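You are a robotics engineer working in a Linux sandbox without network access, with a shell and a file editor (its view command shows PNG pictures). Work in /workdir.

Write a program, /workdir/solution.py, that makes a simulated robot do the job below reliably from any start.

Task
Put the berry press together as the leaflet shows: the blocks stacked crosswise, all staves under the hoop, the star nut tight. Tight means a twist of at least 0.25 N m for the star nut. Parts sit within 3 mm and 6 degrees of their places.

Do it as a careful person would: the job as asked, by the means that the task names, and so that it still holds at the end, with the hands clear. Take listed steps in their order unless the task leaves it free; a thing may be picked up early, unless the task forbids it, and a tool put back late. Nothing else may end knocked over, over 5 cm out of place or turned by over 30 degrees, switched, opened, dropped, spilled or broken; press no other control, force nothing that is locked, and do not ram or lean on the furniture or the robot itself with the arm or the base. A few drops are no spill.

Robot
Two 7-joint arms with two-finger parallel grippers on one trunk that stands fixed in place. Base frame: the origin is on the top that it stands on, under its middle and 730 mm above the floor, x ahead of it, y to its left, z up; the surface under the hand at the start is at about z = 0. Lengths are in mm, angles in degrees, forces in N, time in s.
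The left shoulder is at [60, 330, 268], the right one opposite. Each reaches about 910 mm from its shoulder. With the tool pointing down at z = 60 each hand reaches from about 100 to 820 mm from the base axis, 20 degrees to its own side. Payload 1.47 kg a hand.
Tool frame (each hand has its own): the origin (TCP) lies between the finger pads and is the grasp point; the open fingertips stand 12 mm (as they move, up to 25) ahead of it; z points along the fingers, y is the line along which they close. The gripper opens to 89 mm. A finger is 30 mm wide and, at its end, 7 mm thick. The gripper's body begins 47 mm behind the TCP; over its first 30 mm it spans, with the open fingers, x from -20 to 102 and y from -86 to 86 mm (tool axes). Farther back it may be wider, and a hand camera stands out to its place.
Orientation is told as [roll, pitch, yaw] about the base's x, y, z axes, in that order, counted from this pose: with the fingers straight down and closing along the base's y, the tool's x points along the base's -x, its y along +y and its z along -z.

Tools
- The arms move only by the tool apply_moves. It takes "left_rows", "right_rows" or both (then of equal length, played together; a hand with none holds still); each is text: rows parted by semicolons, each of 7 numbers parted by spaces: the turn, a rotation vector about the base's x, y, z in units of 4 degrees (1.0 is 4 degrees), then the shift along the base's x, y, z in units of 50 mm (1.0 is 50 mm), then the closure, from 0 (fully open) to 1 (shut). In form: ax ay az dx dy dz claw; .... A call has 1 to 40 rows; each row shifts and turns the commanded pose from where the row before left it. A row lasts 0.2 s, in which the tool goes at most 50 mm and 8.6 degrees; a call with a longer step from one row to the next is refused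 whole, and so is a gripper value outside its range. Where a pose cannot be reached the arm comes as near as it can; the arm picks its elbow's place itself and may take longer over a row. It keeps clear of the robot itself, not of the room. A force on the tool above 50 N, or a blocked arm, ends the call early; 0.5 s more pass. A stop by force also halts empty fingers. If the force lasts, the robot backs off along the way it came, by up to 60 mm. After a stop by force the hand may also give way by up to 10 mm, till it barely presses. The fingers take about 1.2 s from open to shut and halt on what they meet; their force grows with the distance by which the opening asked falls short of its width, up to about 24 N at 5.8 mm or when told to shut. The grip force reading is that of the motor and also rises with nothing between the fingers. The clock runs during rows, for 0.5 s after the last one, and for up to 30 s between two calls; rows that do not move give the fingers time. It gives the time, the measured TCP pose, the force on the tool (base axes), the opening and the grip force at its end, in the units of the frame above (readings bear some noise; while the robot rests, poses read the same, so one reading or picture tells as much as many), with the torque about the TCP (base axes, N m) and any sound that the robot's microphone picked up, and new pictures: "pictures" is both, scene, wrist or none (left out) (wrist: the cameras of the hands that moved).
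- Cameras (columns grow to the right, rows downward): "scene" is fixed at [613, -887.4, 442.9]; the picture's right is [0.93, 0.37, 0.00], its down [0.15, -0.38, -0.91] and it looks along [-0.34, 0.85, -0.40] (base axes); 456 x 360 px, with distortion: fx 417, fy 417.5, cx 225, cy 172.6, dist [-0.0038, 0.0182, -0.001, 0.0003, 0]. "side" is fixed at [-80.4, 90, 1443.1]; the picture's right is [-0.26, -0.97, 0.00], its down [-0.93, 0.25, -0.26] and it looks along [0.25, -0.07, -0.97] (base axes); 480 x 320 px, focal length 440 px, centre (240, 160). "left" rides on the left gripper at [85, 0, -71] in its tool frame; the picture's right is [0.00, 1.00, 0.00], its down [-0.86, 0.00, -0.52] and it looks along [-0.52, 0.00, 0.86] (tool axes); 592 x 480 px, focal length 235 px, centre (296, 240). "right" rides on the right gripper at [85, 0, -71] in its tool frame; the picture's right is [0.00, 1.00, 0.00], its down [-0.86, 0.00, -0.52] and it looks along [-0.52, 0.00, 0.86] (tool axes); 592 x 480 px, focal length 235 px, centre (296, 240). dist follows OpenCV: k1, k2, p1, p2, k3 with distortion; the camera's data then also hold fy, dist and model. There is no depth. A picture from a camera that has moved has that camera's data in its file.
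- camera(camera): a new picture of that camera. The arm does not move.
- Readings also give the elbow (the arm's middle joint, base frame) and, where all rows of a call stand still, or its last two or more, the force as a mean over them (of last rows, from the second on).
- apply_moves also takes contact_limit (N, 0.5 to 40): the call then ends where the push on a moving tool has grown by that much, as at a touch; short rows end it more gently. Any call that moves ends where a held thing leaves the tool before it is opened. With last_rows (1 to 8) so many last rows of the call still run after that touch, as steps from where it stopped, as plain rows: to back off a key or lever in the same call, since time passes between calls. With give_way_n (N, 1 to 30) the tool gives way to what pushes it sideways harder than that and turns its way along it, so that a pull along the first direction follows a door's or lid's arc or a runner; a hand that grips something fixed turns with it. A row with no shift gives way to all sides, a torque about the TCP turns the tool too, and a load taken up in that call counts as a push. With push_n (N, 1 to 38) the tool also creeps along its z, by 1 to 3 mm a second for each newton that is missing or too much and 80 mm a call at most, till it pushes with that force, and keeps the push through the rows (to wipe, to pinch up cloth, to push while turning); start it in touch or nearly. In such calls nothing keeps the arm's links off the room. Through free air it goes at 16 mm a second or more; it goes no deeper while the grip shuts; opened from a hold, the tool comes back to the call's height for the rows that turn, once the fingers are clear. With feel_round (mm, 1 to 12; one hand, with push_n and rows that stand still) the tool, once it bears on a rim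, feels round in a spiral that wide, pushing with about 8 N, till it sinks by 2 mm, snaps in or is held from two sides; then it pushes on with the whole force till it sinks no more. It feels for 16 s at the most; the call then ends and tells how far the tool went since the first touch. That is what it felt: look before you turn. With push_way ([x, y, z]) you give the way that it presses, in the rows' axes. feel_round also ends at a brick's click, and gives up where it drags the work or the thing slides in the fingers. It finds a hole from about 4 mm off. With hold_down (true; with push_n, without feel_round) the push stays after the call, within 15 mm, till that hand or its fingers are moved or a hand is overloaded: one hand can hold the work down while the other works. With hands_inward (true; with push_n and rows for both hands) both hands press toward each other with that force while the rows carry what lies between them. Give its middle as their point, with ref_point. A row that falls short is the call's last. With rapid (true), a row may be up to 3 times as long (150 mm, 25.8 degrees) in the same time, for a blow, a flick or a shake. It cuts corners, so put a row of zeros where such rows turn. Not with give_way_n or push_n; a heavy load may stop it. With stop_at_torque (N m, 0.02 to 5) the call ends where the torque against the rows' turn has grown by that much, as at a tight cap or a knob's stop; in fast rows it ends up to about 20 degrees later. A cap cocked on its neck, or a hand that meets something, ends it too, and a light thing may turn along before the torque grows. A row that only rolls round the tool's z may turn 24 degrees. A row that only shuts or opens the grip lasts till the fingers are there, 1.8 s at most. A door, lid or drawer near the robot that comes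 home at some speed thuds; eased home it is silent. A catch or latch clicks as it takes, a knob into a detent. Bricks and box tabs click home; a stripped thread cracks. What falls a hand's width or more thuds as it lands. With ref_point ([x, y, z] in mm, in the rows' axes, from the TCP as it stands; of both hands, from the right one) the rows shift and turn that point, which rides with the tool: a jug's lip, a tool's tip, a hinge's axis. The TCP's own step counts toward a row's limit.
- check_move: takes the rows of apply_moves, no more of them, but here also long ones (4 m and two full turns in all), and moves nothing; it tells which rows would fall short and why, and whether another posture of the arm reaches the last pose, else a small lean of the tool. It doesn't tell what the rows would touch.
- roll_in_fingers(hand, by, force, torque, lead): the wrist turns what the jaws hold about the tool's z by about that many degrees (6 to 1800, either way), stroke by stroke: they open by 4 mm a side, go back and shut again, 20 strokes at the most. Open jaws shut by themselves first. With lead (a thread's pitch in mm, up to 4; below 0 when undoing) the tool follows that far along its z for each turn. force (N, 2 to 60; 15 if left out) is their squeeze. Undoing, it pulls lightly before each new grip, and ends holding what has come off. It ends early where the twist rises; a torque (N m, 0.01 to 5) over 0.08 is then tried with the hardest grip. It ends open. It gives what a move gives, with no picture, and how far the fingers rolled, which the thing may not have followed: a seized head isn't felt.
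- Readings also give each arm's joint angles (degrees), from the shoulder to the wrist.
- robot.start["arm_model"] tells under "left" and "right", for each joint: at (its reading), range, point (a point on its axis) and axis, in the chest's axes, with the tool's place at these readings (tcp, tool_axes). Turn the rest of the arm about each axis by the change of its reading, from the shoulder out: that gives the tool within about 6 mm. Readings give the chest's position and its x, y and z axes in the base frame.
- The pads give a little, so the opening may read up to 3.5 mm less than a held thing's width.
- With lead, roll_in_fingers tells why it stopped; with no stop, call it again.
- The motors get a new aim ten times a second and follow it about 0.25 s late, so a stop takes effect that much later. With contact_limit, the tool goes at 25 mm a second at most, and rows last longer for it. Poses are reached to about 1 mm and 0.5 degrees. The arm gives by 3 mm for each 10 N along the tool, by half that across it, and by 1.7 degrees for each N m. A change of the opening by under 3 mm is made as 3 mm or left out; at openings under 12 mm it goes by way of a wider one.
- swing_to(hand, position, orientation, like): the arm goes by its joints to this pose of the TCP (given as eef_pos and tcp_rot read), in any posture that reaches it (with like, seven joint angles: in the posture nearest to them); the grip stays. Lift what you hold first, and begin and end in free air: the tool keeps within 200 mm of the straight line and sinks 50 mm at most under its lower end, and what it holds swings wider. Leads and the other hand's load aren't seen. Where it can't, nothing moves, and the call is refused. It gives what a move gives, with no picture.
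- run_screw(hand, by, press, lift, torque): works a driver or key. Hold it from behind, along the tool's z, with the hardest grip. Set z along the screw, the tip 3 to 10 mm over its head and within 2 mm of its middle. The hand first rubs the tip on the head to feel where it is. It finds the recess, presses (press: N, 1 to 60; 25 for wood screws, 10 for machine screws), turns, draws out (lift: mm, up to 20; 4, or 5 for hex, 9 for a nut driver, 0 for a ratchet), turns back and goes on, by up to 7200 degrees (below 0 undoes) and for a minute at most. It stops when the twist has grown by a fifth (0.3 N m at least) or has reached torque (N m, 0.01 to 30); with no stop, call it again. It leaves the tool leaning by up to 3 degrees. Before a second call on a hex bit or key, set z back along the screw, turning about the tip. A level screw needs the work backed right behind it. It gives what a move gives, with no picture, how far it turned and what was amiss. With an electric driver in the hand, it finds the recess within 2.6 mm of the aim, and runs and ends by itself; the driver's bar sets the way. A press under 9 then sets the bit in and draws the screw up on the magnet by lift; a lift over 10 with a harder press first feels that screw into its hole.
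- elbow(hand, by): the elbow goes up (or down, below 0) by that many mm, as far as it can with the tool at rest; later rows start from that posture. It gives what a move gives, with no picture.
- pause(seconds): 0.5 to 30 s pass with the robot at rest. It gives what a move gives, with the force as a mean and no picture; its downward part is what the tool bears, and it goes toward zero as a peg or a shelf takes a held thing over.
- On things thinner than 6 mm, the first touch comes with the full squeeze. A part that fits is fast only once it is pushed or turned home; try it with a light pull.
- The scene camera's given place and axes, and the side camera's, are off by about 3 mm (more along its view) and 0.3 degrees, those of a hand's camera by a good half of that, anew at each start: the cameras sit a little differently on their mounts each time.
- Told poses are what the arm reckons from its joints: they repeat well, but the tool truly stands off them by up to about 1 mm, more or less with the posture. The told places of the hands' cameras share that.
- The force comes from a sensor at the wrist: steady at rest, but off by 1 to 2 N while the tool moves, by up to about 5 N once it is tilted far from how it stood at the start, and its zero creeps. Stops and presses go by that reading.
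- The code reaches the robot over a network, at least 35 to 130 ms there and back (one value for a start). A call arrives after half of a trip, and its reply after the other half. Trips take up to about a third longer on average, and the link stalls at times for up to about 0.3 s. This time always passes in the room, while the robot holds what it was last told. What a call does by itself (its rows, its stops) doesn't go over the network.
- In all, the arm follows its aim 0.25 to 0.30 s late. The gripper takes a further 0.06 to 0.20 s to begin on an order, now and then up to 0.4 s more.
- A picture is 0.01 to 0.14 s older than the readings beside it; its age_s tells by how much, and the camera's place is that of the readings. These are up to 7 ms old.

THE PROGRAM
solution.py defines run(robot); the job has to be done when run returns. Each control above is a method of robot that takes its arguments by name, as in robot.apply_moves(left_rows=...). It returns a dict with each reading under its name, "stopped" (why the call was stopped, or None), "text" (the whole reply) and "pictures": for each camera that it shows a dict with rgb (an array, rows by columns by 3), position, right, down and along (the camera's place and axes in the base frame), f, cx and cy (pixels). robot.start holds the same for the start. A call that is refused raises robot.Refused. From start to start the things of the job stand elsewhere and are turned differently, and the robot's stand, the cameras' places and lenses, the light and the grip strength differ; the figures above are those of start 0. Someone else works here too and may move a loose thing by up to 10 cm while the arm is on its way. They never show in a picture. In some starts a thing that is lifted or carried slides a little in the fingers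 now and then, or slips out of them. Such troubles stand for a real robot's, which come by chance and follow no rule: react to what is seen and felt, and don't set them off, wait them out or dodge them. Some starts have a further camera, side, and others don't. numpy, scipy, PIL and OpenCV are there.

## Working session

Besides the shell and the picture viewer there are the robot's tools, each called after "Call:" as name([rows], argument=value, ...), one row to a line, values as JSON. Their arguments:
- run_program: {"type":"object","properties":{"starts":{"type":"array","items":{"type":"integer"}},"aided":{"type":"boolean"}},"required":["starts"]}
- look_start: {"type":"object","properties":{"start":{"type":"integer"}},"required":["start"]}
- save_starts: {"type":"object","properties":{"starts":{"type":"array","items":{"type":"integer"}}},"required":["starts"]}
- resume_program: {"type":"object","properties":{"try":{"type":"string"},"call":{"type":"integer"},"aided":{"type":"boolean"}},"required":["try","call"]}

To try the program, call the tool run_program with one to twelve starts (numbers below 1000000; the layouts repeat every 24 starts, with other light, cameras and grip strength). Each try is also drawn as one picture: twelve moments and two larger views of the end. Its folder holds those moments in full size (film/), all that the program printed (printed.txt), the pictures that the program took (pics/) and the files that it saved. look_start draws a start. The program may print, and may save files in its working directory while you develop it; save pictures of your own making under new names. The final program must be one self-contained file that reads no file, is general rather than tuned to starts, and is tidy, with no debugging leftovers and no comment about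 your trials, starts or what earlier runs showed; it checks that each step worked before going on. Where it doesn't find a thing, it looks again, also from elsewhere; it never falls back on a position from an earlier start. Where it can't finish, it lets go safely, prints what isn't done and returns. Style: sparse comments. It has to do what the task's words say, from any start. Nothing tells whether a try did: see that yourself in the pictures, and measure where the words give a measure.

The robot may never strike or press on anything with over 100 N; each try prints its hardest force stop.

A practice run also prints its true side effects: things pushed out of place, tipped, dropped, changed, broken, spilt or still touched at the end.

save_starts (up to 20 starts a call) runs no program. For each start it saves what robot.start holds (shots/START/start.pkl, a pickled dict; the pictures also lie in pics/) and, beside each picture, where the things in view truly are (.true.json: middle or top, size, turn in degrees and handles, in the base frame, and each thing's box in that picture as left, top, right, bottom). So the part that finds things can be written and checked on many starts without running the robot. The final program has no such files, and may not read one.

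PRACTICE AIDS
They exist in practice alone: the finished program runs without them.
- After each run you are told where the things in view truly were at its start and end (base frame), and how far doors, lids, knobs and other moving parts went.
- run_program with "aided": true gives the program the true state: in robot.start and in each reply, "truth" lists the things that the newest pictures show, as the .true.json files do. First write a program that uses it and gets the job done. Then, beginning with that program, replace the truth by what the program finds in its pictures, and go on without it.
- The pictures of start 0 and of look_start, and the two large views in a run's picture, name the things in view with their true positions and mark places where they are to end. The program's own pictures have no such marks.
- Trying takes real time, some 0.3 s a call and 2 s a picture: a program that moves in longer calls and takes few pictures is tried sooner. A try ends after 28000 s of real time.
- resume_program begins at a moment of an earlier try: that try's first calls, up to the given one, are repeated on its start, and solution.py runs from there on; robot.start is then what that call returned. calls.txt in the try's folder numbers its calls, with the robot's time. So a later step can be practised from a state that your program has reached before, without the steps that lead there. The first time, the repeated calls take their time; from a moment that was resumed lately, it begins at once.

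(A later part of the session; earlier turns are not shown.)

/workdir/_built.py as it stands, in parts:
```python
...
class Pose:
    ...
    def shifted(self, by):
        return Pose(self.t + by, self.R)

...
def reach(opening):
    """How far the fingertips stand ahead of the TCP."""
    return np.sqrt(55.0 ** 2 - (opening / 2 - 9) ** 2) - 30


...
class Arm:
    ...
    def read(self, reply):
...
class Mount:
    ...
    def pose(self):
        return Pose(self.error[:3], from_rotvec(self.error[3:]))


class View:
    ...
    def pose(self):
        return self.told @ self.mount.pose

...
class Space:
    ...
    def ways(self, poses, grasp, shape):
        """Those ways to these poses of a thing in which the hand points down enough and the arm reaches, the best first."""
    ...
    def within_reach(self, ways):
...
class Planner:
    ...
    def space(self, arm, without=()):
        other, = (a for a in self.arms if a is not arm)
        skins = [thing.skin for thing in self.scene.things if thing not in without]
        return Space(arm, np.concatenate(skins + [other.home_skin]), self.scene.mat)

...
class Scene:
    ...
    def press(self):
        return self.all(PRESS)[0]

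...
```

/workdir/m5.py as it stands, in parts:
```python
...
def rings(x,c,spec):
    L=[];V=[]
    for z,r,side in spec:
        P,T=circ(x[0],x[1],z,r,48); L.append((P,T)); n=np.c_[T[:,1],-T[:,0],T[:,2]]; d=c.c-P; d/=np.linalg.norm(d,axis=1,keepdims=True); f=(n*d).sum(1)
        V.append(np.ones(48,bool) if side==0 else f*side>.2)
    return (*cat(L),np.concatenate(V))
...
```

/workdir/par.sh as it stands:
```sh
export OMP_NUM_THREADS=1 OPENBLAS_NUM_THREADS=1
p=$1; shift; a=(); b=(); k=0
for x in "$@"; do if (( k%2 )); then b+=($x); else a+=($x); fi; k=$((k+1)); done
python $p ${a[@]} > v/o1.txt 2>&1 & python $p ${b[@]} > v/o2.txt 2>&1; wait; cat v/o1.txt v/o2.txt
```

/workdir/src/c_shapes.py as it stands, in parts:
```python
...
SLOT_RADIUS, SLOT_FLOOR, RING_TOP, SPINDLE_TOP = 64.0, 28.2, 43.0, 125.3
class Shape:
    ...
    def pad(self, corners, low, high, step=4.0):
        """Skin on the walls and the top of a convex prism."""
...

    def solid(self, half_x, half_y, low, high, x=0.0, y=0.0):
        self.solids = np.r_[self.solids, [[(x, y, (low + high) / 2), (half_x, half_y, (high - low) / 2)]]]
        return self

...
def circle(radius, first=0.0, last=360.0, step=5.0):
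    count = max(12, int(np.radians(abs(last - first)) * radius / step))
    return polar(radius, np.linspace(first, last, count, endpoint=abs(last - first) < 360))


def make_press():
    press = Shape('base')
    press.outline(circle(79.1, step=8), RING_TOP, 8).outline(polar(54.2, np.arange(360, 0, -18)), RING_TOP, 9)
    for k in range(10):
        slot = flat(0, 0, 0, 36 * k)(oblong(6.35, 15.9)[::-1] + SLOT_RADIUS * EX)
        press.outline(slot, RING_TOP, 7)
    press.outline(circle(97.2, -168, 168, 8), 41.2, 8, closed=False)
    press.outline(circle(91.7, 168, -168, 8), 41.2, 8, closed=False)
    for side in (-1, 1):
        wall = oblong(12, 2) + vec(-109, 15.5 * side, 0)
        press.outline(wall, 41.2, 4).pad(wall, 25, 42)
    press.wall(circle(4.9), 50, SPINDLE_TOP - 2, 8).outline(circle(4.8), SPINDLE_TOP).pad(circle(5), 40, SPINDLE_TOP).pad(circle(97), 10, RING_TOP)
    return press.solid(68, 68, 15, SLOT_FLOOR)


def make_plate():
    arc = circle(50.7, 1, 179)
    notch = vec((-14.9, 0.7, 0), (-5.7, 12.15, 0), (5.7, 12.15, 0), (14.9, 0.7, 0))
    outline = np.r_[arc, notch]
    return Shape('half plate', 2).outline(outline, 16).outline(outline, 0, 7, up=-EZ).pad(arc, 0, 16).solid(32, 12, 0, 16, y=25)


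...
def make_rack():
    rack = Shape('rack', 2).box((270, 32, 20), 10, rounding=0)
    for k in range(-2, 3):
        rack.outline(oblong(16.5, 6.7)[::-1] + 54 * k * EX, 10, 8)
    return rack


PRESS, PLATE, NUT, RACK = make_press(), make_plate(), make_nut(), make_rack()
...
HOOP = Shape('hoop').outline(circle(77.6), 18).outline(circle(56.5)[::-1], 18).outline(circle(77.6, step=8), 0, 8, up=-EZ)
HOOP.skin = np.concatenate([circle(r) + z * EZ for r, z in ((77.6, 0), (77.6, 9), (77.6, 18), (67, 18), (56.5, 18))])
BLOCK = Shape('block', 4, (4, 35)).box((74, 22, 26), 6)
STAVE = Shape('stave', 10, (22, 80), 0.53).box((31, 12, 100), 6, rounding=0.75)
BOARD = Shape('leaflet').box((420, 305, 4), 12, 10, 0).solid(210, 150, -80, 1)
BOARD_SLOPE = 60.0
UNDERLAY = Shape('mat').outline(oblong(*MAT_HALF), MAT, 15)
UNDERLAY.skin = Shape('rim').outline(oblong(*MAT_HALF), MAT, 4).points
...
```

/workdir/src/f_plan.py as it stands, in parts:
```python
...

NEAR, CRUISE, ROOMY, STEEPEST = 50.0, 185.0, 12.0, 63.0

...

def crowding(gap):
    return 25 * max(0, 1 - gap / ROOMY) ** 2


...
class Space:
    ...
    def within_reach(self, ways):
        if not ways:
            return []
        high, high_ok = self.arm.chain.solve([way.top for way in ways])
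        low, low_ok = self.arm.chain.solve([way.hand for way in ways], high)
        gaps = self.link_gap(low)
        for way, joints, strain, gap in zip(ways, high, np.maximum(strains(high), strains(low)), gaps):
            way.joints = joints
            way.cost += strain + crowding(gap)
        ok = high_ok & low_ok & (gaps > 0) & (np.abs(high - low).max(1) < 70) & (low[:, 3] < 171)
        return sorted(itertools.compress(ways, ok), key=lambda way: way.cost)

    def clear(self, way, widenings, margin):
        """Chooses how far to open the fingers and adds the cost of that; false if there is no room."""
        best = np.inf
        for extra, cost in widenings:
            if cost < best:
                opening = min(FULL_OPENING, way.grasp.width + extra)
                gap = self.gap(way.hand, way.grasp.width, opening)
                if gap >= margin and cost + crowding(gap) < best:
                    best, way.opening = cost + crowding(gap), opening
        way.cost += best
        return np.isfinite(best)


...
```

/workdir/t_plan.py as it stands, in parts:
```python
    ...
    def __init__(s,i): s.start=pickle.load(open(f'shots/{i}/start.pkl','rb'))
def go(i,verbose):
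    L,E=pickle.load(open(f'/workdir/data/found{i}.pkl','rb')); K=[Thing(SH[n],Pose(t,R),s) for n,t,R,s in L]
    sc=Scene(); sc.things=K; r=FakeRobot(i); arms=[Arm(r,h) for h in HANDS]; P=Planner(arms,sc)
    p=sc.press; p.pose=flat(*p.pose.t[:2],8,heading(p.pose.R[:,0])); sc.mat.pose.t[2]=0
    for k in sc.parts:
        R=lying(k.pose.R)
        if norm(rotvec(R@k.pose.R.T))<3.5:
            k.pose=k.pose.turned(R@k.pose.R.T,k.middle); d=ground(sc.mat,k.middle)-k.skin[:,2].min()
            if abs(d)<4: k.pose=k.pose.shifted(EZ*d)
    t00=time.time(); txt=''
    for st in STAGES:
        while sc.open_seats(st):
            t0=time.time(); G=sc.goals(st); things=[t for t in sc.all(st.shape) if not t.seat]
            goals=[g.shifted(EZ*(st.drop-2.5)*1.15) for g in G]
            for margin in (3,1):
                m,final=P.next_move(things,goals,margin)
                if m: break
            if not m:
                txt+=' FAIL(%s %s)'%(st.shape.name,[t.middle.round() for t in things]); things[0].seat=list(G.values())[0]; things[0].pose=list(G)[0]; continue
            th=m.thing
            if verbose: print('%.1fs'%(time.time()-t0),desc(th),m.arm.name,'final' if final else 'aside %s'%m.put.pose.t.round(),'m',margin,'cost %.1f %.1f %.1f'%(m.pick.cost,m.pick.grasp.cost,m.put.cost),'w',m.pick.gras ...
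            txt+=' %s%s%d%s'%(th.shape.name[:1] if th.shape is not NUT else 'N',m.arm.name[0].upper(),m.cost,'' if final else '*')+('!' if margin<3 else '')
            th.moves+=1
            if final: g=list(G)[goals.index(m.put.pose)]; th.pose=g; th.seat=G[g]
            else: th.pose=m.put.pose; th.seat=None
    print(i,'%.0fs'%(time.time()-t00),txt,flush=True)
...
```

```bash
cd /workdir && python - <<'E'
s=open('src/c_shapes.py').read()
s=s.replace(""".pad(circle(5), 40, SPINDLE_TOP).pad(circle(97), 10, RING_TOP)
""",""".pad(circle(5), SLOT_FLOOR, SPINDLE_TOP)
    press.pad(circle(97), 10, SLOT_FLOOR).rings((54, 62, 70, 79, 92, 97), RING_TOP).rings((54, 97), 36)
""")
s=s.replace("""    def solid(self""","""    def rings(self, radii, z):
        self.skin = np.concatenate([self.skin] + [circle(radius, step=4) + z * EZ for radius in radii])
        return self

    def solid(self""")
s=s.replace("HOOP.skin = np.concatenate([circle(r) + z * EZ for r, z in ((77.6, 0), (77.6, 9), (77.6, 18), (67, 18), (56.5, 18))])","HOOP.rings([77.6], 0).rings([77.6], 9).rings((56.5, 67, 77.6), 18)")
open('src/c_shapes.py','w').write(s)
s=open('src/f_plan.py').read()
s=s.replace("""def crowding(gap):
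    return 25 * max(0, 1 - gap / ROOMY) ** 2""","""def crowding(gap, margin):
    return 25 * max(0, 1 - gap / (6 + 2 * margin)) ** 2""")
s=s.replace("strain + crowding(gap)","strain + crowding(gap, 6)").replace("cost + crowding(gap)","cost + crowding(gap, margin)")
s=s.replace("NEAR, CRUISE, ROOMY, STEEPEST = 50.0, 185.0, 12.0, 63.0","NEAR, CRUISE, STEEPEST = 50.0, 185.0, 63.0")
open('src/f_plan.py','w').write(s)
E
time bash par.sh t_plan.py $(seq 0 23)
```

```text
0 15s  sL9 hL8 hR20 bR8 bR10 bL9 bR16 tR10 sR1 sL1 sR0 sR1 sR1 sL0 sL1 sL1 sL17* sL1 sR23* sL15* sL1 hR6 NL1
2 10s  sL9 hL9 hR19 bR4 bL15 bR20 bR35 tL13 sL1 sL0 sL4 sL1 sL1 sR0 sL1 sL18* sL2 sR16* sR1 sR3* sL15* sL1 hR8 NR0
4 88s  sL9 hR9 hL21 bR5 bL10 bR19 bL24 tR10 sR0 sL1 sR1 sR0 sR1 sL1 sR1 sR1 FAIL(stave [array([576., 264.,  16.]), array([578., 293.,   6.])]) sL18* sL0 hR6 NL1
6 12s  sL9 hL9 hR6* hL19 bR8 bL17 bL13 bR6* bL14 tR10 sR0 sL1 sR1 sL1 sR1 sR14* sR1 sL15* sL1 sL15* sL1 sR16* sR1 sL19* sL1 hR7 NL1
8 36s  sL9 hL26* hR9 FAIL(half plate [array([420., 338.,  16.])]) bR5 bR11 bL13 bR28 tR10 sL0 sR1 sR1 sL0 sL1 sL1 sR1 sR1 sL1 sL20* sL1 hR7 NL1
10 15s  sR9 hL11 hR3* hR22 bR6 bR10 bR16 bL9* bR15 tL11 sL1 sL1 sR1 sL1 sL1 sR1 sL1 sR0 sR17* sL1 sL15* sL1 hL7 NL1
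12 11s  sL9 hL9 hR16 bR8 bL7 bR2 bL2 tR10 sR1 sL1 sL1 sR1 sL1 sR1 sR1 sR1 sL1 sL6* sL15* sL1 hR6 NL1
Traceback (most recent call last):
  File "/workdir/t_plan.py", line 32, in <module>
    for i in sys.argv[1:]: go(int(i),len(sys.argv)==2)
                           ~~^^^^^^^^^^^^^^^^^^^^^^^^^
  File "/workdir/t_plan.py", line 8, in go
    p=sc.press; p.pose=flat(*p.pose.t[:2],8,heading(p.pose.R[:,0])); sc.mat.pose.t[2]=0
      ^^^^^^^^
  File "/workdir/_built.py", line 1377, in press
    return self.all(PRESS)[0]
           ~~~~~~~~~~~~~~~^^^
IndexError: list index out of range
1 8s  sL9 hL8 hR18 bL10 bL12 bL1 bR2 tR10 sR0 sL0 sL0 sR1 sR1 sR1 sR1 sL15* sL1 sL16* sL1 sR22* sL2 hR6 NL4
3 11s  sL9 hL8 hR16 bL7 bR24 bL23 bR19 tL11 sL1 sR0 sL3 sR1 sL1 sR0 sR1 sL1 sR13 sL17* sL15* sL1 hR6 NR14* NR1
5 8s  sL9 hR9 hL21 bL10 bL11 bR1 bR2 tR10 sL1 sR0 sR0 sR1 sR1 sL1 sR1 sR1 sR15* sL1 sR35* sL1 hR6 NL1
7 8s  sL9 hL8 hR17 bR7 bR7 bL2 bL10 tR10 sL1 sR0 sL1 sR1 sL1 sL1 sR3 sR1 sR19* sL1 sL19* sL1 hR6 NL1
9 10s  sR9 hL11 hL21* hL10* hL10* hL10* FAIL(half plate [array([245., 345.,  16.])]) bL7 bR10 bR20 bL21 tR11 sR1 sL0 sL0 sL1 sL1 sL1 sL2 sL1 sL15* sR2 sL13* sR1 hL6 NL1
11 9s  sL9 hR9 hR19 bL7 bR8 bL1 bR14 tR10 sL1 sR0 sR0 sL1 sR0 sL1 sL1 sL1 sR37* sL1 sL18* sL1 hR6 NL1
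13 13s  sL9 hR12 hL21 bR7 bR11 bL7 bL12 tR10 sL0 sL1 sL2 sL1 sL1 sL0 sR0 sR16* sL1 sL9* sL2 sR1 hR6 NL1
15 11s  sL9 hL8 hR14* hL20 bR7 bL15 bL4 bL15 tR10 sL1 sL1 sR1 sL0 sR0 sL1 sR1 sR15* sR1 sR15* sR1 sL16* sL1 hR7 NL9* NL6* NL2
17 14s  sL9 hL8 hR28 bL9 bR10 bL16 bR26 tR15 sR0 sL0 sL1 sL1 sL1 sL1 sR1 sR14 sL14* sR1 sR19* sR1 hR6 NL1
19 9s  sL9 hL14 hL12* hR17 bL6 bL8 bR4 bL19 tR10 sL1 sR1 sR1 sL0 sR1 sL1 sL1 sL17* sL1 sR16* sL1 sL15* sL1 hR6 NL1
21 7s  sL9 hL8 hL24 bR6 bL10 bL10 bR19* bR2 tR10 sL1 sR1 sL1 sR0 sR1 sL1 sL0 sL1 sR15* sL1 sL25* sL1 hR6 NL1
23 8s  sR9 hL10 hL15* hL21 bR6 bL8 bR20 bL34 tR11 sL0 sL1 sL1 sR1 sR1 sL2 sL1 sL1 sR16* sR2 sR14* sR1 hL6 NL1
real	3m7.784s
user	4m57.630s
sys	0m7.265s
```

```bash
cd /workdir && sed -i "s/press = Shape('base')/press = Shape('base', convincing=0.3)/; s/Shape('rack', 2)/Shape('rack', 2, convincing=0.42)/; s/Shape('leaflet')/Shape('leaflet', convincing=0.42)/; s/Shape('mat')/Shape('mat', convincing=0.3)/; s/Shape('half plate', 2)/Shape('half plate', 2, convincing=0.46)/" src/c_shapes.py && python t_find.py 14 | cut -c1-200 && python - <<'E'
s=open('t_plan.py').read()
s=s.replace("def go(i,verbose):","def setup(i):").replace("    t00=time.time()","    return sc,arms,P\ndef go(i,verbose):\n    sc,arms,P=setup(i)\n    t00=time.time()")
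open('t_plan.py','w').write(s)
from t_plan import *
sc,arms,P=setup(9)
st=STAGES[1]; A,B=sc.all(PLATE)
for k in (0,1):
  A.pose=sc.press.pose@st.seats[k]; goal=(sc.press.pose@st.seats[1-k]).shifted(EZ*7.5)
  for arm in arms:
    sp=P.space(arm,[B])
    for g in GRASPS[PLATE]:
        if g.final:
            W=sp.ways([goal],g,PLATE); R=sp.within_reach(W)
            print(k,arm.name,g.pose(vec(0,0,reach(g.width))),g.pose.R[:,0],'reach',len(R),W[0].joints.round(),'%.1f'%W[0].cost,'gap %.1f'%sp.gap(W[0].hand,g.width,g.width+7))
E
```

```text
14 25s  rack 2 0.77/0.25 leafl 1 0.67/0.28 hoop 1 0.92/0.35 strai 1 0.61/0.30 thrus 1 0.85/0.33 half  2 0.66/0.38 star  1 0.47/0.24 block 4 0.59/0.00 stave 10 0.60/0.49
      block [ 191. -372.   21.] y176 t0 err [0.5 0.8 0.5] dtilt 4.1 sc 0.75
      extra star[ 291. -266.   33.] t2 0.47 c4.3 stav[ 181. -470.   58.] t0 0.76 c1.3 stav[ 506. -392.   57.] t179 0.72 c3.3
0 left [28. 25. 10.] [-1.  0.  0.] reach 1 [ 48. -32.   0. 148.  -0.  64. -42.] 1.1 gap -3.0
0 left [28. 25. 11.] [-0.98  0.    0.21] reach 1 [ 43. -41.  -2. 156.   9.  57. -53.] 6.3 gap 0.1
0 left [28. 25. 10.] [ 1. -0.  0.] reach 1 [ 48. -32.   0. 148.  -0.  64. 138.] 2.2 gap 1.5
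0 left [28. 25. 11.] [ 0.98  0.   -0.21] reach 1 [ 43. -41.  -2. 156.   9.  57. 127.] 7.3 gap 0.1
0 left [-28.  25.  10.] [-1.  0.  0.] reach 1 [ 54. -23.   0. 141.  -0.  62. -36.] 0.8 gap 1.5
0 left [-28.  25.  11.] [-0.98  0.   -0.21] reach 1 [ 58. -13.   0. 131.  -6.  73. -29.] 2.2 gap 0.1
0 left [-28.  25.  10.] [ 1. -0.  0.] reach 1 [ 54. -23.   0. 141.  -0.  62. 144.] 2.3 gap -3.0
0 left [-28.  25.  11.] [ 0.98 -0.    0.21] reach 1 [ 58. -14.   0. 131.  -6.  73. 151.] 4.2 gap 0.1
0 right [28. 25. 10.] [-1.  0.  0.] reach 1 [ 65.   2.  -0. 116.  -0.  62. 155.] 3.5 gap -3.0
0 right [28. 25. 11.] [-0.98  0.    0.21] reach 1 [ 67.  12.  -0. 102.  -5.  77. 159.] 5.0 gap 0.1
0 right [28. 25. 10.] [ 1. -0.  0.] reach 1 [ 65.   2.  -0. 116.  -0.  62. -25.] 0.9 gap 1.5
0 right [28. 25. 11.] [ 0.98  0.   -0.21] reach 1 [ 67.  12.  -0. 102.  -5.  77. -21.] 2.3 gap 0.1
0 right [-28.  25.  10.] [-1.  0.  0.] reach 1 [ 61.  -7.  -0. 126.  -0.  61. 151.] 3.1 gap 1.5
0 right [-28.  25.  11.] [-0.98  0.   -0.21] reach 1 [ 59. -15.  -1. 137.   8.  48. 144.] 3.9 gap 0.1
0 right [-28.  25.  10.] [ 1. -0.  0.] reach 1 [ 61.  -7.  -0. 126.  -0.  61. -29.] 0.8 gap -3.0
0 right [-28.  25.  11.] [ 0.98 -0.    0.21] reach 1 [ 59. -15.  -1. 137.   8.  48. -36.] 2.3 gap 0.1
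1 left [28. 25. 10.] [-1.  0.  0.] reach 1 [ 48. -16.   0. 135.  -0.  61. 138.] 1.8 gap -3.0
1 left [28. 25. 11.] [-0.98  0.    0.21] reach 1 [ 52.  -8.   0. 126.  -8.  72. 146.] 3.6 gap 0.1
1 left [28. 25. 10.] [ 1. -0.  0.] reach 1 [ 48. -16.   0. 135.  -0.  61. -42.] 0.8 gap 1.5
1 left [28. 25. 11.] [ 0.98  0.   -0.21] reach 1 [ 52.  -8.   0. 126.  -8.  72. -34.] 2.2 gap 0.1
1 left [-28.  25.  10.] [-1.  0.  0.] reach 1 [ 42. -24.   0. 142.  -0.  62. 132.] 1.4 gap 1.5
1 left [-28.  25.  11.] [-0.98  0.   -0.21] reach 1 [ 37. -31.  -2. 149.  11.  55. 120.] 3.0 gap 0.1
1 left [-28.  25.  10.] [ 1. -0.  0.] reach 1 [ 42. -24.   0. 142.  -0.  62. -48.] 0.7 gap -3.0
1 left [-28.  25.  11.] [ 0.98 -0.    0.21] reach 1 [ 37. -31.  -2. 149.  11.  55. -60.] 2.1 gap 0.1
1 right [28. 25. 10.] [-1.  0.  0.] reach 1 [ 56.  -2.  -0. 121.  -0.  61. -34.] 0.8 gap -3.0
1 right [28. 25. 11.] [-0.98  0.    0.21] reach 1 [ 53.  -9.  -0. 132.  10.  49. -43.] 2.0 gap 0.1
1 right [28. 25. 10.] [ 1. -0.  0.] reach 1 [ 56.  -2.  -0. 121.  -0.  61. 146.] 2.5 gap 1.5
1 right [28. 25. 11.] [ 0.98  0.   -0.21] reach 1 [ 53.  -9.  -0. 132.  10.  49. 137.] 3.2 gap 0.1
1 right [-28.  25.  10.] [-1.  0.  0.] reach 1 [ 59.   7.  -0. 111.  -0.  63. -31.] 0.8 gap 1.5
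1 right [-28.  25.  11.] [-0.98  0.   -0.21] reach 1 [ 62.  16.  -0.  97.  -6.  78. -26.] 2.3 gap 0.1
1 right [-28.  25.  10.] [ 1. -0.  0.] reach 1 [ 59.   7.  -0. 111.  -0.  63. 149.] 2.9 gap -3.0
1 right [-28.  25.  11.] [ 0.98 -0.    0.21] reach 1 [ 62.  16.  -0.  97.  -6.  78. 154.] 4.4 gap 0.1
```

```bash
cd /workdir && ls && wc -l src/*.py && cat src/a_base.py src/b_arm.py
```

```text
__pycache__
_built.py
bundle.npy
crop.py
data
dev.py
kin0.py
lib0.py
m1.py
m2.py
m3.py
m4.py
m5.py
meas.py
mont.py
offs.pkl
par.sh
pics
runs
shots
solution.py
src
start0
t1.py
t2.py
t_find.py
t_plan.py
truth.py
v
vt.py
xp.py
   99 src/a_base.py
  156 src/b_arm.py
  193 src/c_shapes.py
  288 src/d_vision.py
  246 src/e_search.py
  352 src/f_plan.py
   46 src/g_scene.py
 1380 total
"""Assembles the berry press as its leaflet shows, guided by the hand cameras and the wrist force."""
import functools
import itertools

import cv2
import numpy as np
from scipy.spatial import cKDTree
from scipy.spatial.transform import Rotation

HANDS = ('left', 'right')
EX, EY, EZ = np.eye(3)
DOWN = np.diag([-1.0, 1.0, -1.0])


class Trouble(Exception):
    """A step did not work out."""


# ---------------------------------------------------------------- geometry

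def vec(*values):
    return np.array(values, float)


def norm(v):
    return np.linalg.norm(v, axis=-1)


def unit(v):
    return v / (norm(v)[..., None] + 1e-12)


def turn(axis, degrees):
    return Rotation.from_rotvec(unit(np.asarray(axis, float)) * np.radians(degrees)).as_matrix()


def rotvec(R):
    return Rotation.from_matrix(R).as_rotvec(degrees=True)


def from_rotvec(degrees):
    return Rotation.from_rotvec(degrees, degrees=True).as_matrix()


def angle(a, b):
    return np.degrees(np.arccos(np.clip(unit(a) @ unit(b), -1, 1)))


def heading(v):
    return np.degrees(np.arctan2(v[1], v[0]))


def polar(radius, degrees, z=0.0):
    a = np.radians(degrees)
    return np.stack(np.broadcast_arrays(radius * np.cos(a), radius * np.sin(a), z), -1)


class Pose:
    def __init__(self, t=(0, 0, 0), R=np.eye(3)):
        self.t = np.array(t, float)
        self.R = np.array(R, float)

    def __call__(self, points):
        return np.asarray(points, float) @ self.R.T + self.t

    def __matmul__(self, other):
        return Pose(self(other.t), self.R @ other.R)

    def local(self, points):
        return (np.asarray(points, float) - self.t) @ self.R

    def inv(self):
        return Pose(-self.t @ self.R, self.R.T)

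    def shifted(self, by):
        return Pose(self.t + by, self.R)

    def turned(self, R, about):
        return Pose(about + R @ (self.t - about), R @ self.R)

    def toward(self, other, share):
        step = from_rotvec(rotvec(other.R @ self.R.T) * share)
        return Pose(self.t + (other.t - self.t) * share, step @ self.R)

    def gap(self, other):
        return norm(other.t - self.t), norm(rotvec(other.R @ self.R.T))


def flat(x, y, z, yaw=0.0):
    return Pose((x, y, z), turn(EZ, yaw))


def hand_down(yaw, pitch=0.0):
    return turn(EZ, yaw) @ turn(EY, pitch) @ DOWN


def box_distance(points, half):
    d = np.abs(points) - half
    return norm(np.maximum(d, 0)) + np.minimum(d.max(-1), 0)
# ---------------------------------------------------------------- arms

FULL_OPENING = 89.0
LINK_RADIUS = 55.0


def reach(opening):
    """How far the fingertips stand ahead of the TCP."""
    return np.sqrt(55.0 ** 2 - (opening / 2 - 9) ** 2) - 30


def hand_at(tip, R, opening):
    return Pose(tip - R[:, 2] * reach(opening), R)


class Chain:
    """Kinematics of one arm, for many postures at once."""

    def __init__(self, start, name):
        model = start['arm_model'][name]
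        chest = Pose(start['chest position'], np.transpose(start['chest axes']))
        self.home = vec(*model['at'])
        self.limits = np.array(model['range'], float)
        self.points = chest(model['point'])
        self.axes = unit(np.array(model['axis'], float) @ chest.R.T)
        self.skew = np.cross(np.eye(3), self.axes[:, None, :])
        self.tool = Pose(chest(model['tcp']), Rotation.from_matrix(chest.R @ np.transpose(model['tool_axes'])).as_matrix())

    def forward(self, joints):
        a = np.radians(joints - self.home)[..., None, None]
        turns = np.eye(3) + np.sin(a) * self.skew + (1 - np.cos(a)) * (self.skew @ self.skew)
        R, t = np.tile(np.eye(3), (len(joints), 1, 1)), np.zeros((len(joints), 3))
        points, axes = np.empty((2, len(joints), 7, 3))
        for i in range(7):
            points[:, i], axes[:, i] = R @ self.points[i] + t, R @ self.axes[i]
            R = R @ turns[:, i]
            t = points[:, i] - R @ self.points[i]
        return R @ self.tool.t + t, R @ self.tool.R, points, axes

    def solve(self, poses, seed=None):
        """Elbow-up postures for these tool poses, and whether each is reached."""
        goal_t, goal_R = np.array([p.t for p in poses]), np.array([p.R for p in poses])
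        if seed is None:
            joints = np.tile(vec(0, -10, 0, 115, 0, 70, 0), (len(poses), 1))
            for i, wanted in ((0, goal_t - 200 * goal_R[:, :, 2] - self.points[0]), (6, goal_R[:, :, 0] + 0.5 * goal_R[:, :, 2])):
                t, R, _, axes = self.forward(joints)
                now = R[:, :, 0] if i else t - self.points[0]
                joints[:, i] += np.sign(axes[:, i, 2]) * (heading(wanted.T) - heading(now.T))
                joints[:, i] = (joints[:, i] + 180) % 360 - 180
        else:
            joints = np.broadcast_to(seed, (len(poses), 7)).astype(float)
        for step in range(40):
            t, R, points, axes = self.forward(joints)
            error = np.c_[(goal_t - t) / 300, np.radians(rotvec(goal_R @ R.transpose(0, 2, 1)))]
            J = np.concatenate([np.cross(axes, t[:, None] - points) / 300, axes], 2)
            inverse = J @ np.linalg.inv(J.transpose(0, 2, 1) @ J + 3e-4 * np.eye(6))
            change = np.degrees(inverse @ error[..., None])
            if seed is None and step < 25:
                wish = -joints * vec(0, 0, 0.5, 0, 0.1, 0, 0)
                change += (np.eye(7) - inverse @ J.transpose(0, 2, 1)) @ wish[..., None]
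            size = np.abs(change).max(1)
            joints += change[..., 0] * np.minimum(1, 20 / (size + 1e-9))
            joints = np.clip(joints, self.limits[:, 0] + 4, self.limits[:, 1] - 4)
            if size.max() < 0.02:
                break
        return joints, norm(error) < 0.004


def links(points):
    """Middles of the balls that fill an arm, from the shoulder out."""
    joints = points[:, [1, 2, 3, 5, 6]]
    return np.concatenate([np.linspace(joints[:, k], joints[:, k + 1], n, axis=1) for k, n in enumerate((8, 2, 9, 3))], 1)


class Arm:
    def __init__(self, robot, name):
        self.robot, self.name = robot, name
        self.side = 1 if name == 'left' else -1
        self.chain, self.mount = Chain(robot.start, name), Mount()
        self.claw, self.load, self.hold = 0.0, None, None
        self.home = Pose((270, 470 * self.side, 350), hand_down(30 * self.side))
        self.home_joints = self.chain.solve([self.home])[0][0]
        balls = links(self.chain.forward(self.home_joints[None])[2])[0]
        self.home_skin = np.r_[(balls[:, None] + LINK_RADIUS * unit(np.r_[CORNERS, np.eye(3), -np.eye(3)])).reshape(-1, 3),
                               self.home(hand_corners(FULL_OPENING).reshape(-1, 3))]
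        self.read(robot.start)
        self.aim = self.pose

    def read(self, reply):
        def value(key):
            return np.array(reply[f'{self.name}_{key}'], float)

        self.pose = Pose(value('eef_pos'), Rotation.from_euler('xyz', value('tcp_rot'), degrees=True).as_matrix() @ DOWN)
        self.joints, self.opening = value('joint angles'), float(value('opening'))
        self.force, self.stopped = value('wrist_force'), reply.get('stopped')
        if self.load:
            self.load.pose = self.pose @ self.hold
        return reply

    def rows(self, poses):
        steps = [np.r_[rotvec(b.R @ a.R.T) / 4, (b.t - a.t) / 50, self.claw] for a, b in zip(poses, poses[1:])]
        return {f'{self.name}_rows': ';'.join(' '.join(f'{v:.5f}' for v in step) for step in steps)}

    def move(self, *path, pace=30.0, rest=0, **options):
        """Goes straight through these poses, at so many mm a row; true if nothing stopped the arm."""
        poses = [self.aim]
        for goal, step in zip(path, np.broadcast_to(pace, len(path))):
            start = poses[-1]
            distance, degrees = start.gap(goal)
            count = int(max(1, np.ceil(distance / step), np.ceil(degrees / min(8, 1 + step / 4))))
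            poses += [start.toward(goal, (k + 1) / count) for k in range(count)]
        poses += poses[-1:] * rest
        for first in range(0, len(poses) - 1, 40):
            part = poses[first:first + 41]
            self.read(self.robot.apply_moves(**self.rows(part), **options))
            self.aim = self.pose if 'push_n' in options else part[-1]
            if self.stopped:
                passed = [a.toward(b, share) for a, b in zip(part, part[1:]) for share in np.linspace(0, 1, 11)]
                self.aim = min(passed, key=lambda pose: sum(pose.gap(self.pose)))
                return False
        return True

    def shift(self, by, **options):
        return self.move(self.aim.shifted(by), **options)

    def go(self, *path, **options):
        """A move through free air that has to arrive."""
        if not self.move(*path, **options) or max(self.pose.gap(path[-1])) > 3:
            raise Trouble(f'the {self.name} hand did not get through')

    def corrected(self, pose):
        """The aim that brings the measured pose there."""
        return Pose(self.aim.t + pose.t - self.pose.t, pose.R @ self.pose.R.T @ self.aim.R)

    def reaches(self, *path):
        return 'every row is in reach' in self.robot.check_move(**self.rows([self.aim, *path]))['text']

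    def grip(self, opening):
        self.claw = float(np.clip(1 - opening / FULL_OPENING, 0, 1))
        self.move(rest=1)

    def swing(self, pose, joints):
        angles = Rotation.from_matrix(pose.R @ DOWN).as_euler('xyz', degrees=True)
        try:
            self.read(self.robot.swing_to(hand=self.name, position=pose.t.tolist(), orientation=angles.tolist(), like=joints.tolist()))
        except self.robot.Refused:
            return False
        self.aim = pose
        if self.stopped or max(self.pose.gap(pose)) > 4:
            self.aim = self.pose
            raise Trouble(f'the {self.name} arm was stopped on its way')
        return True

    def look(self):
        picture = self.read(self.robot.camera(camera=self.name))['pictures'][self.name]
        return View(picture, self.mount, self.pose, self.opening)
```

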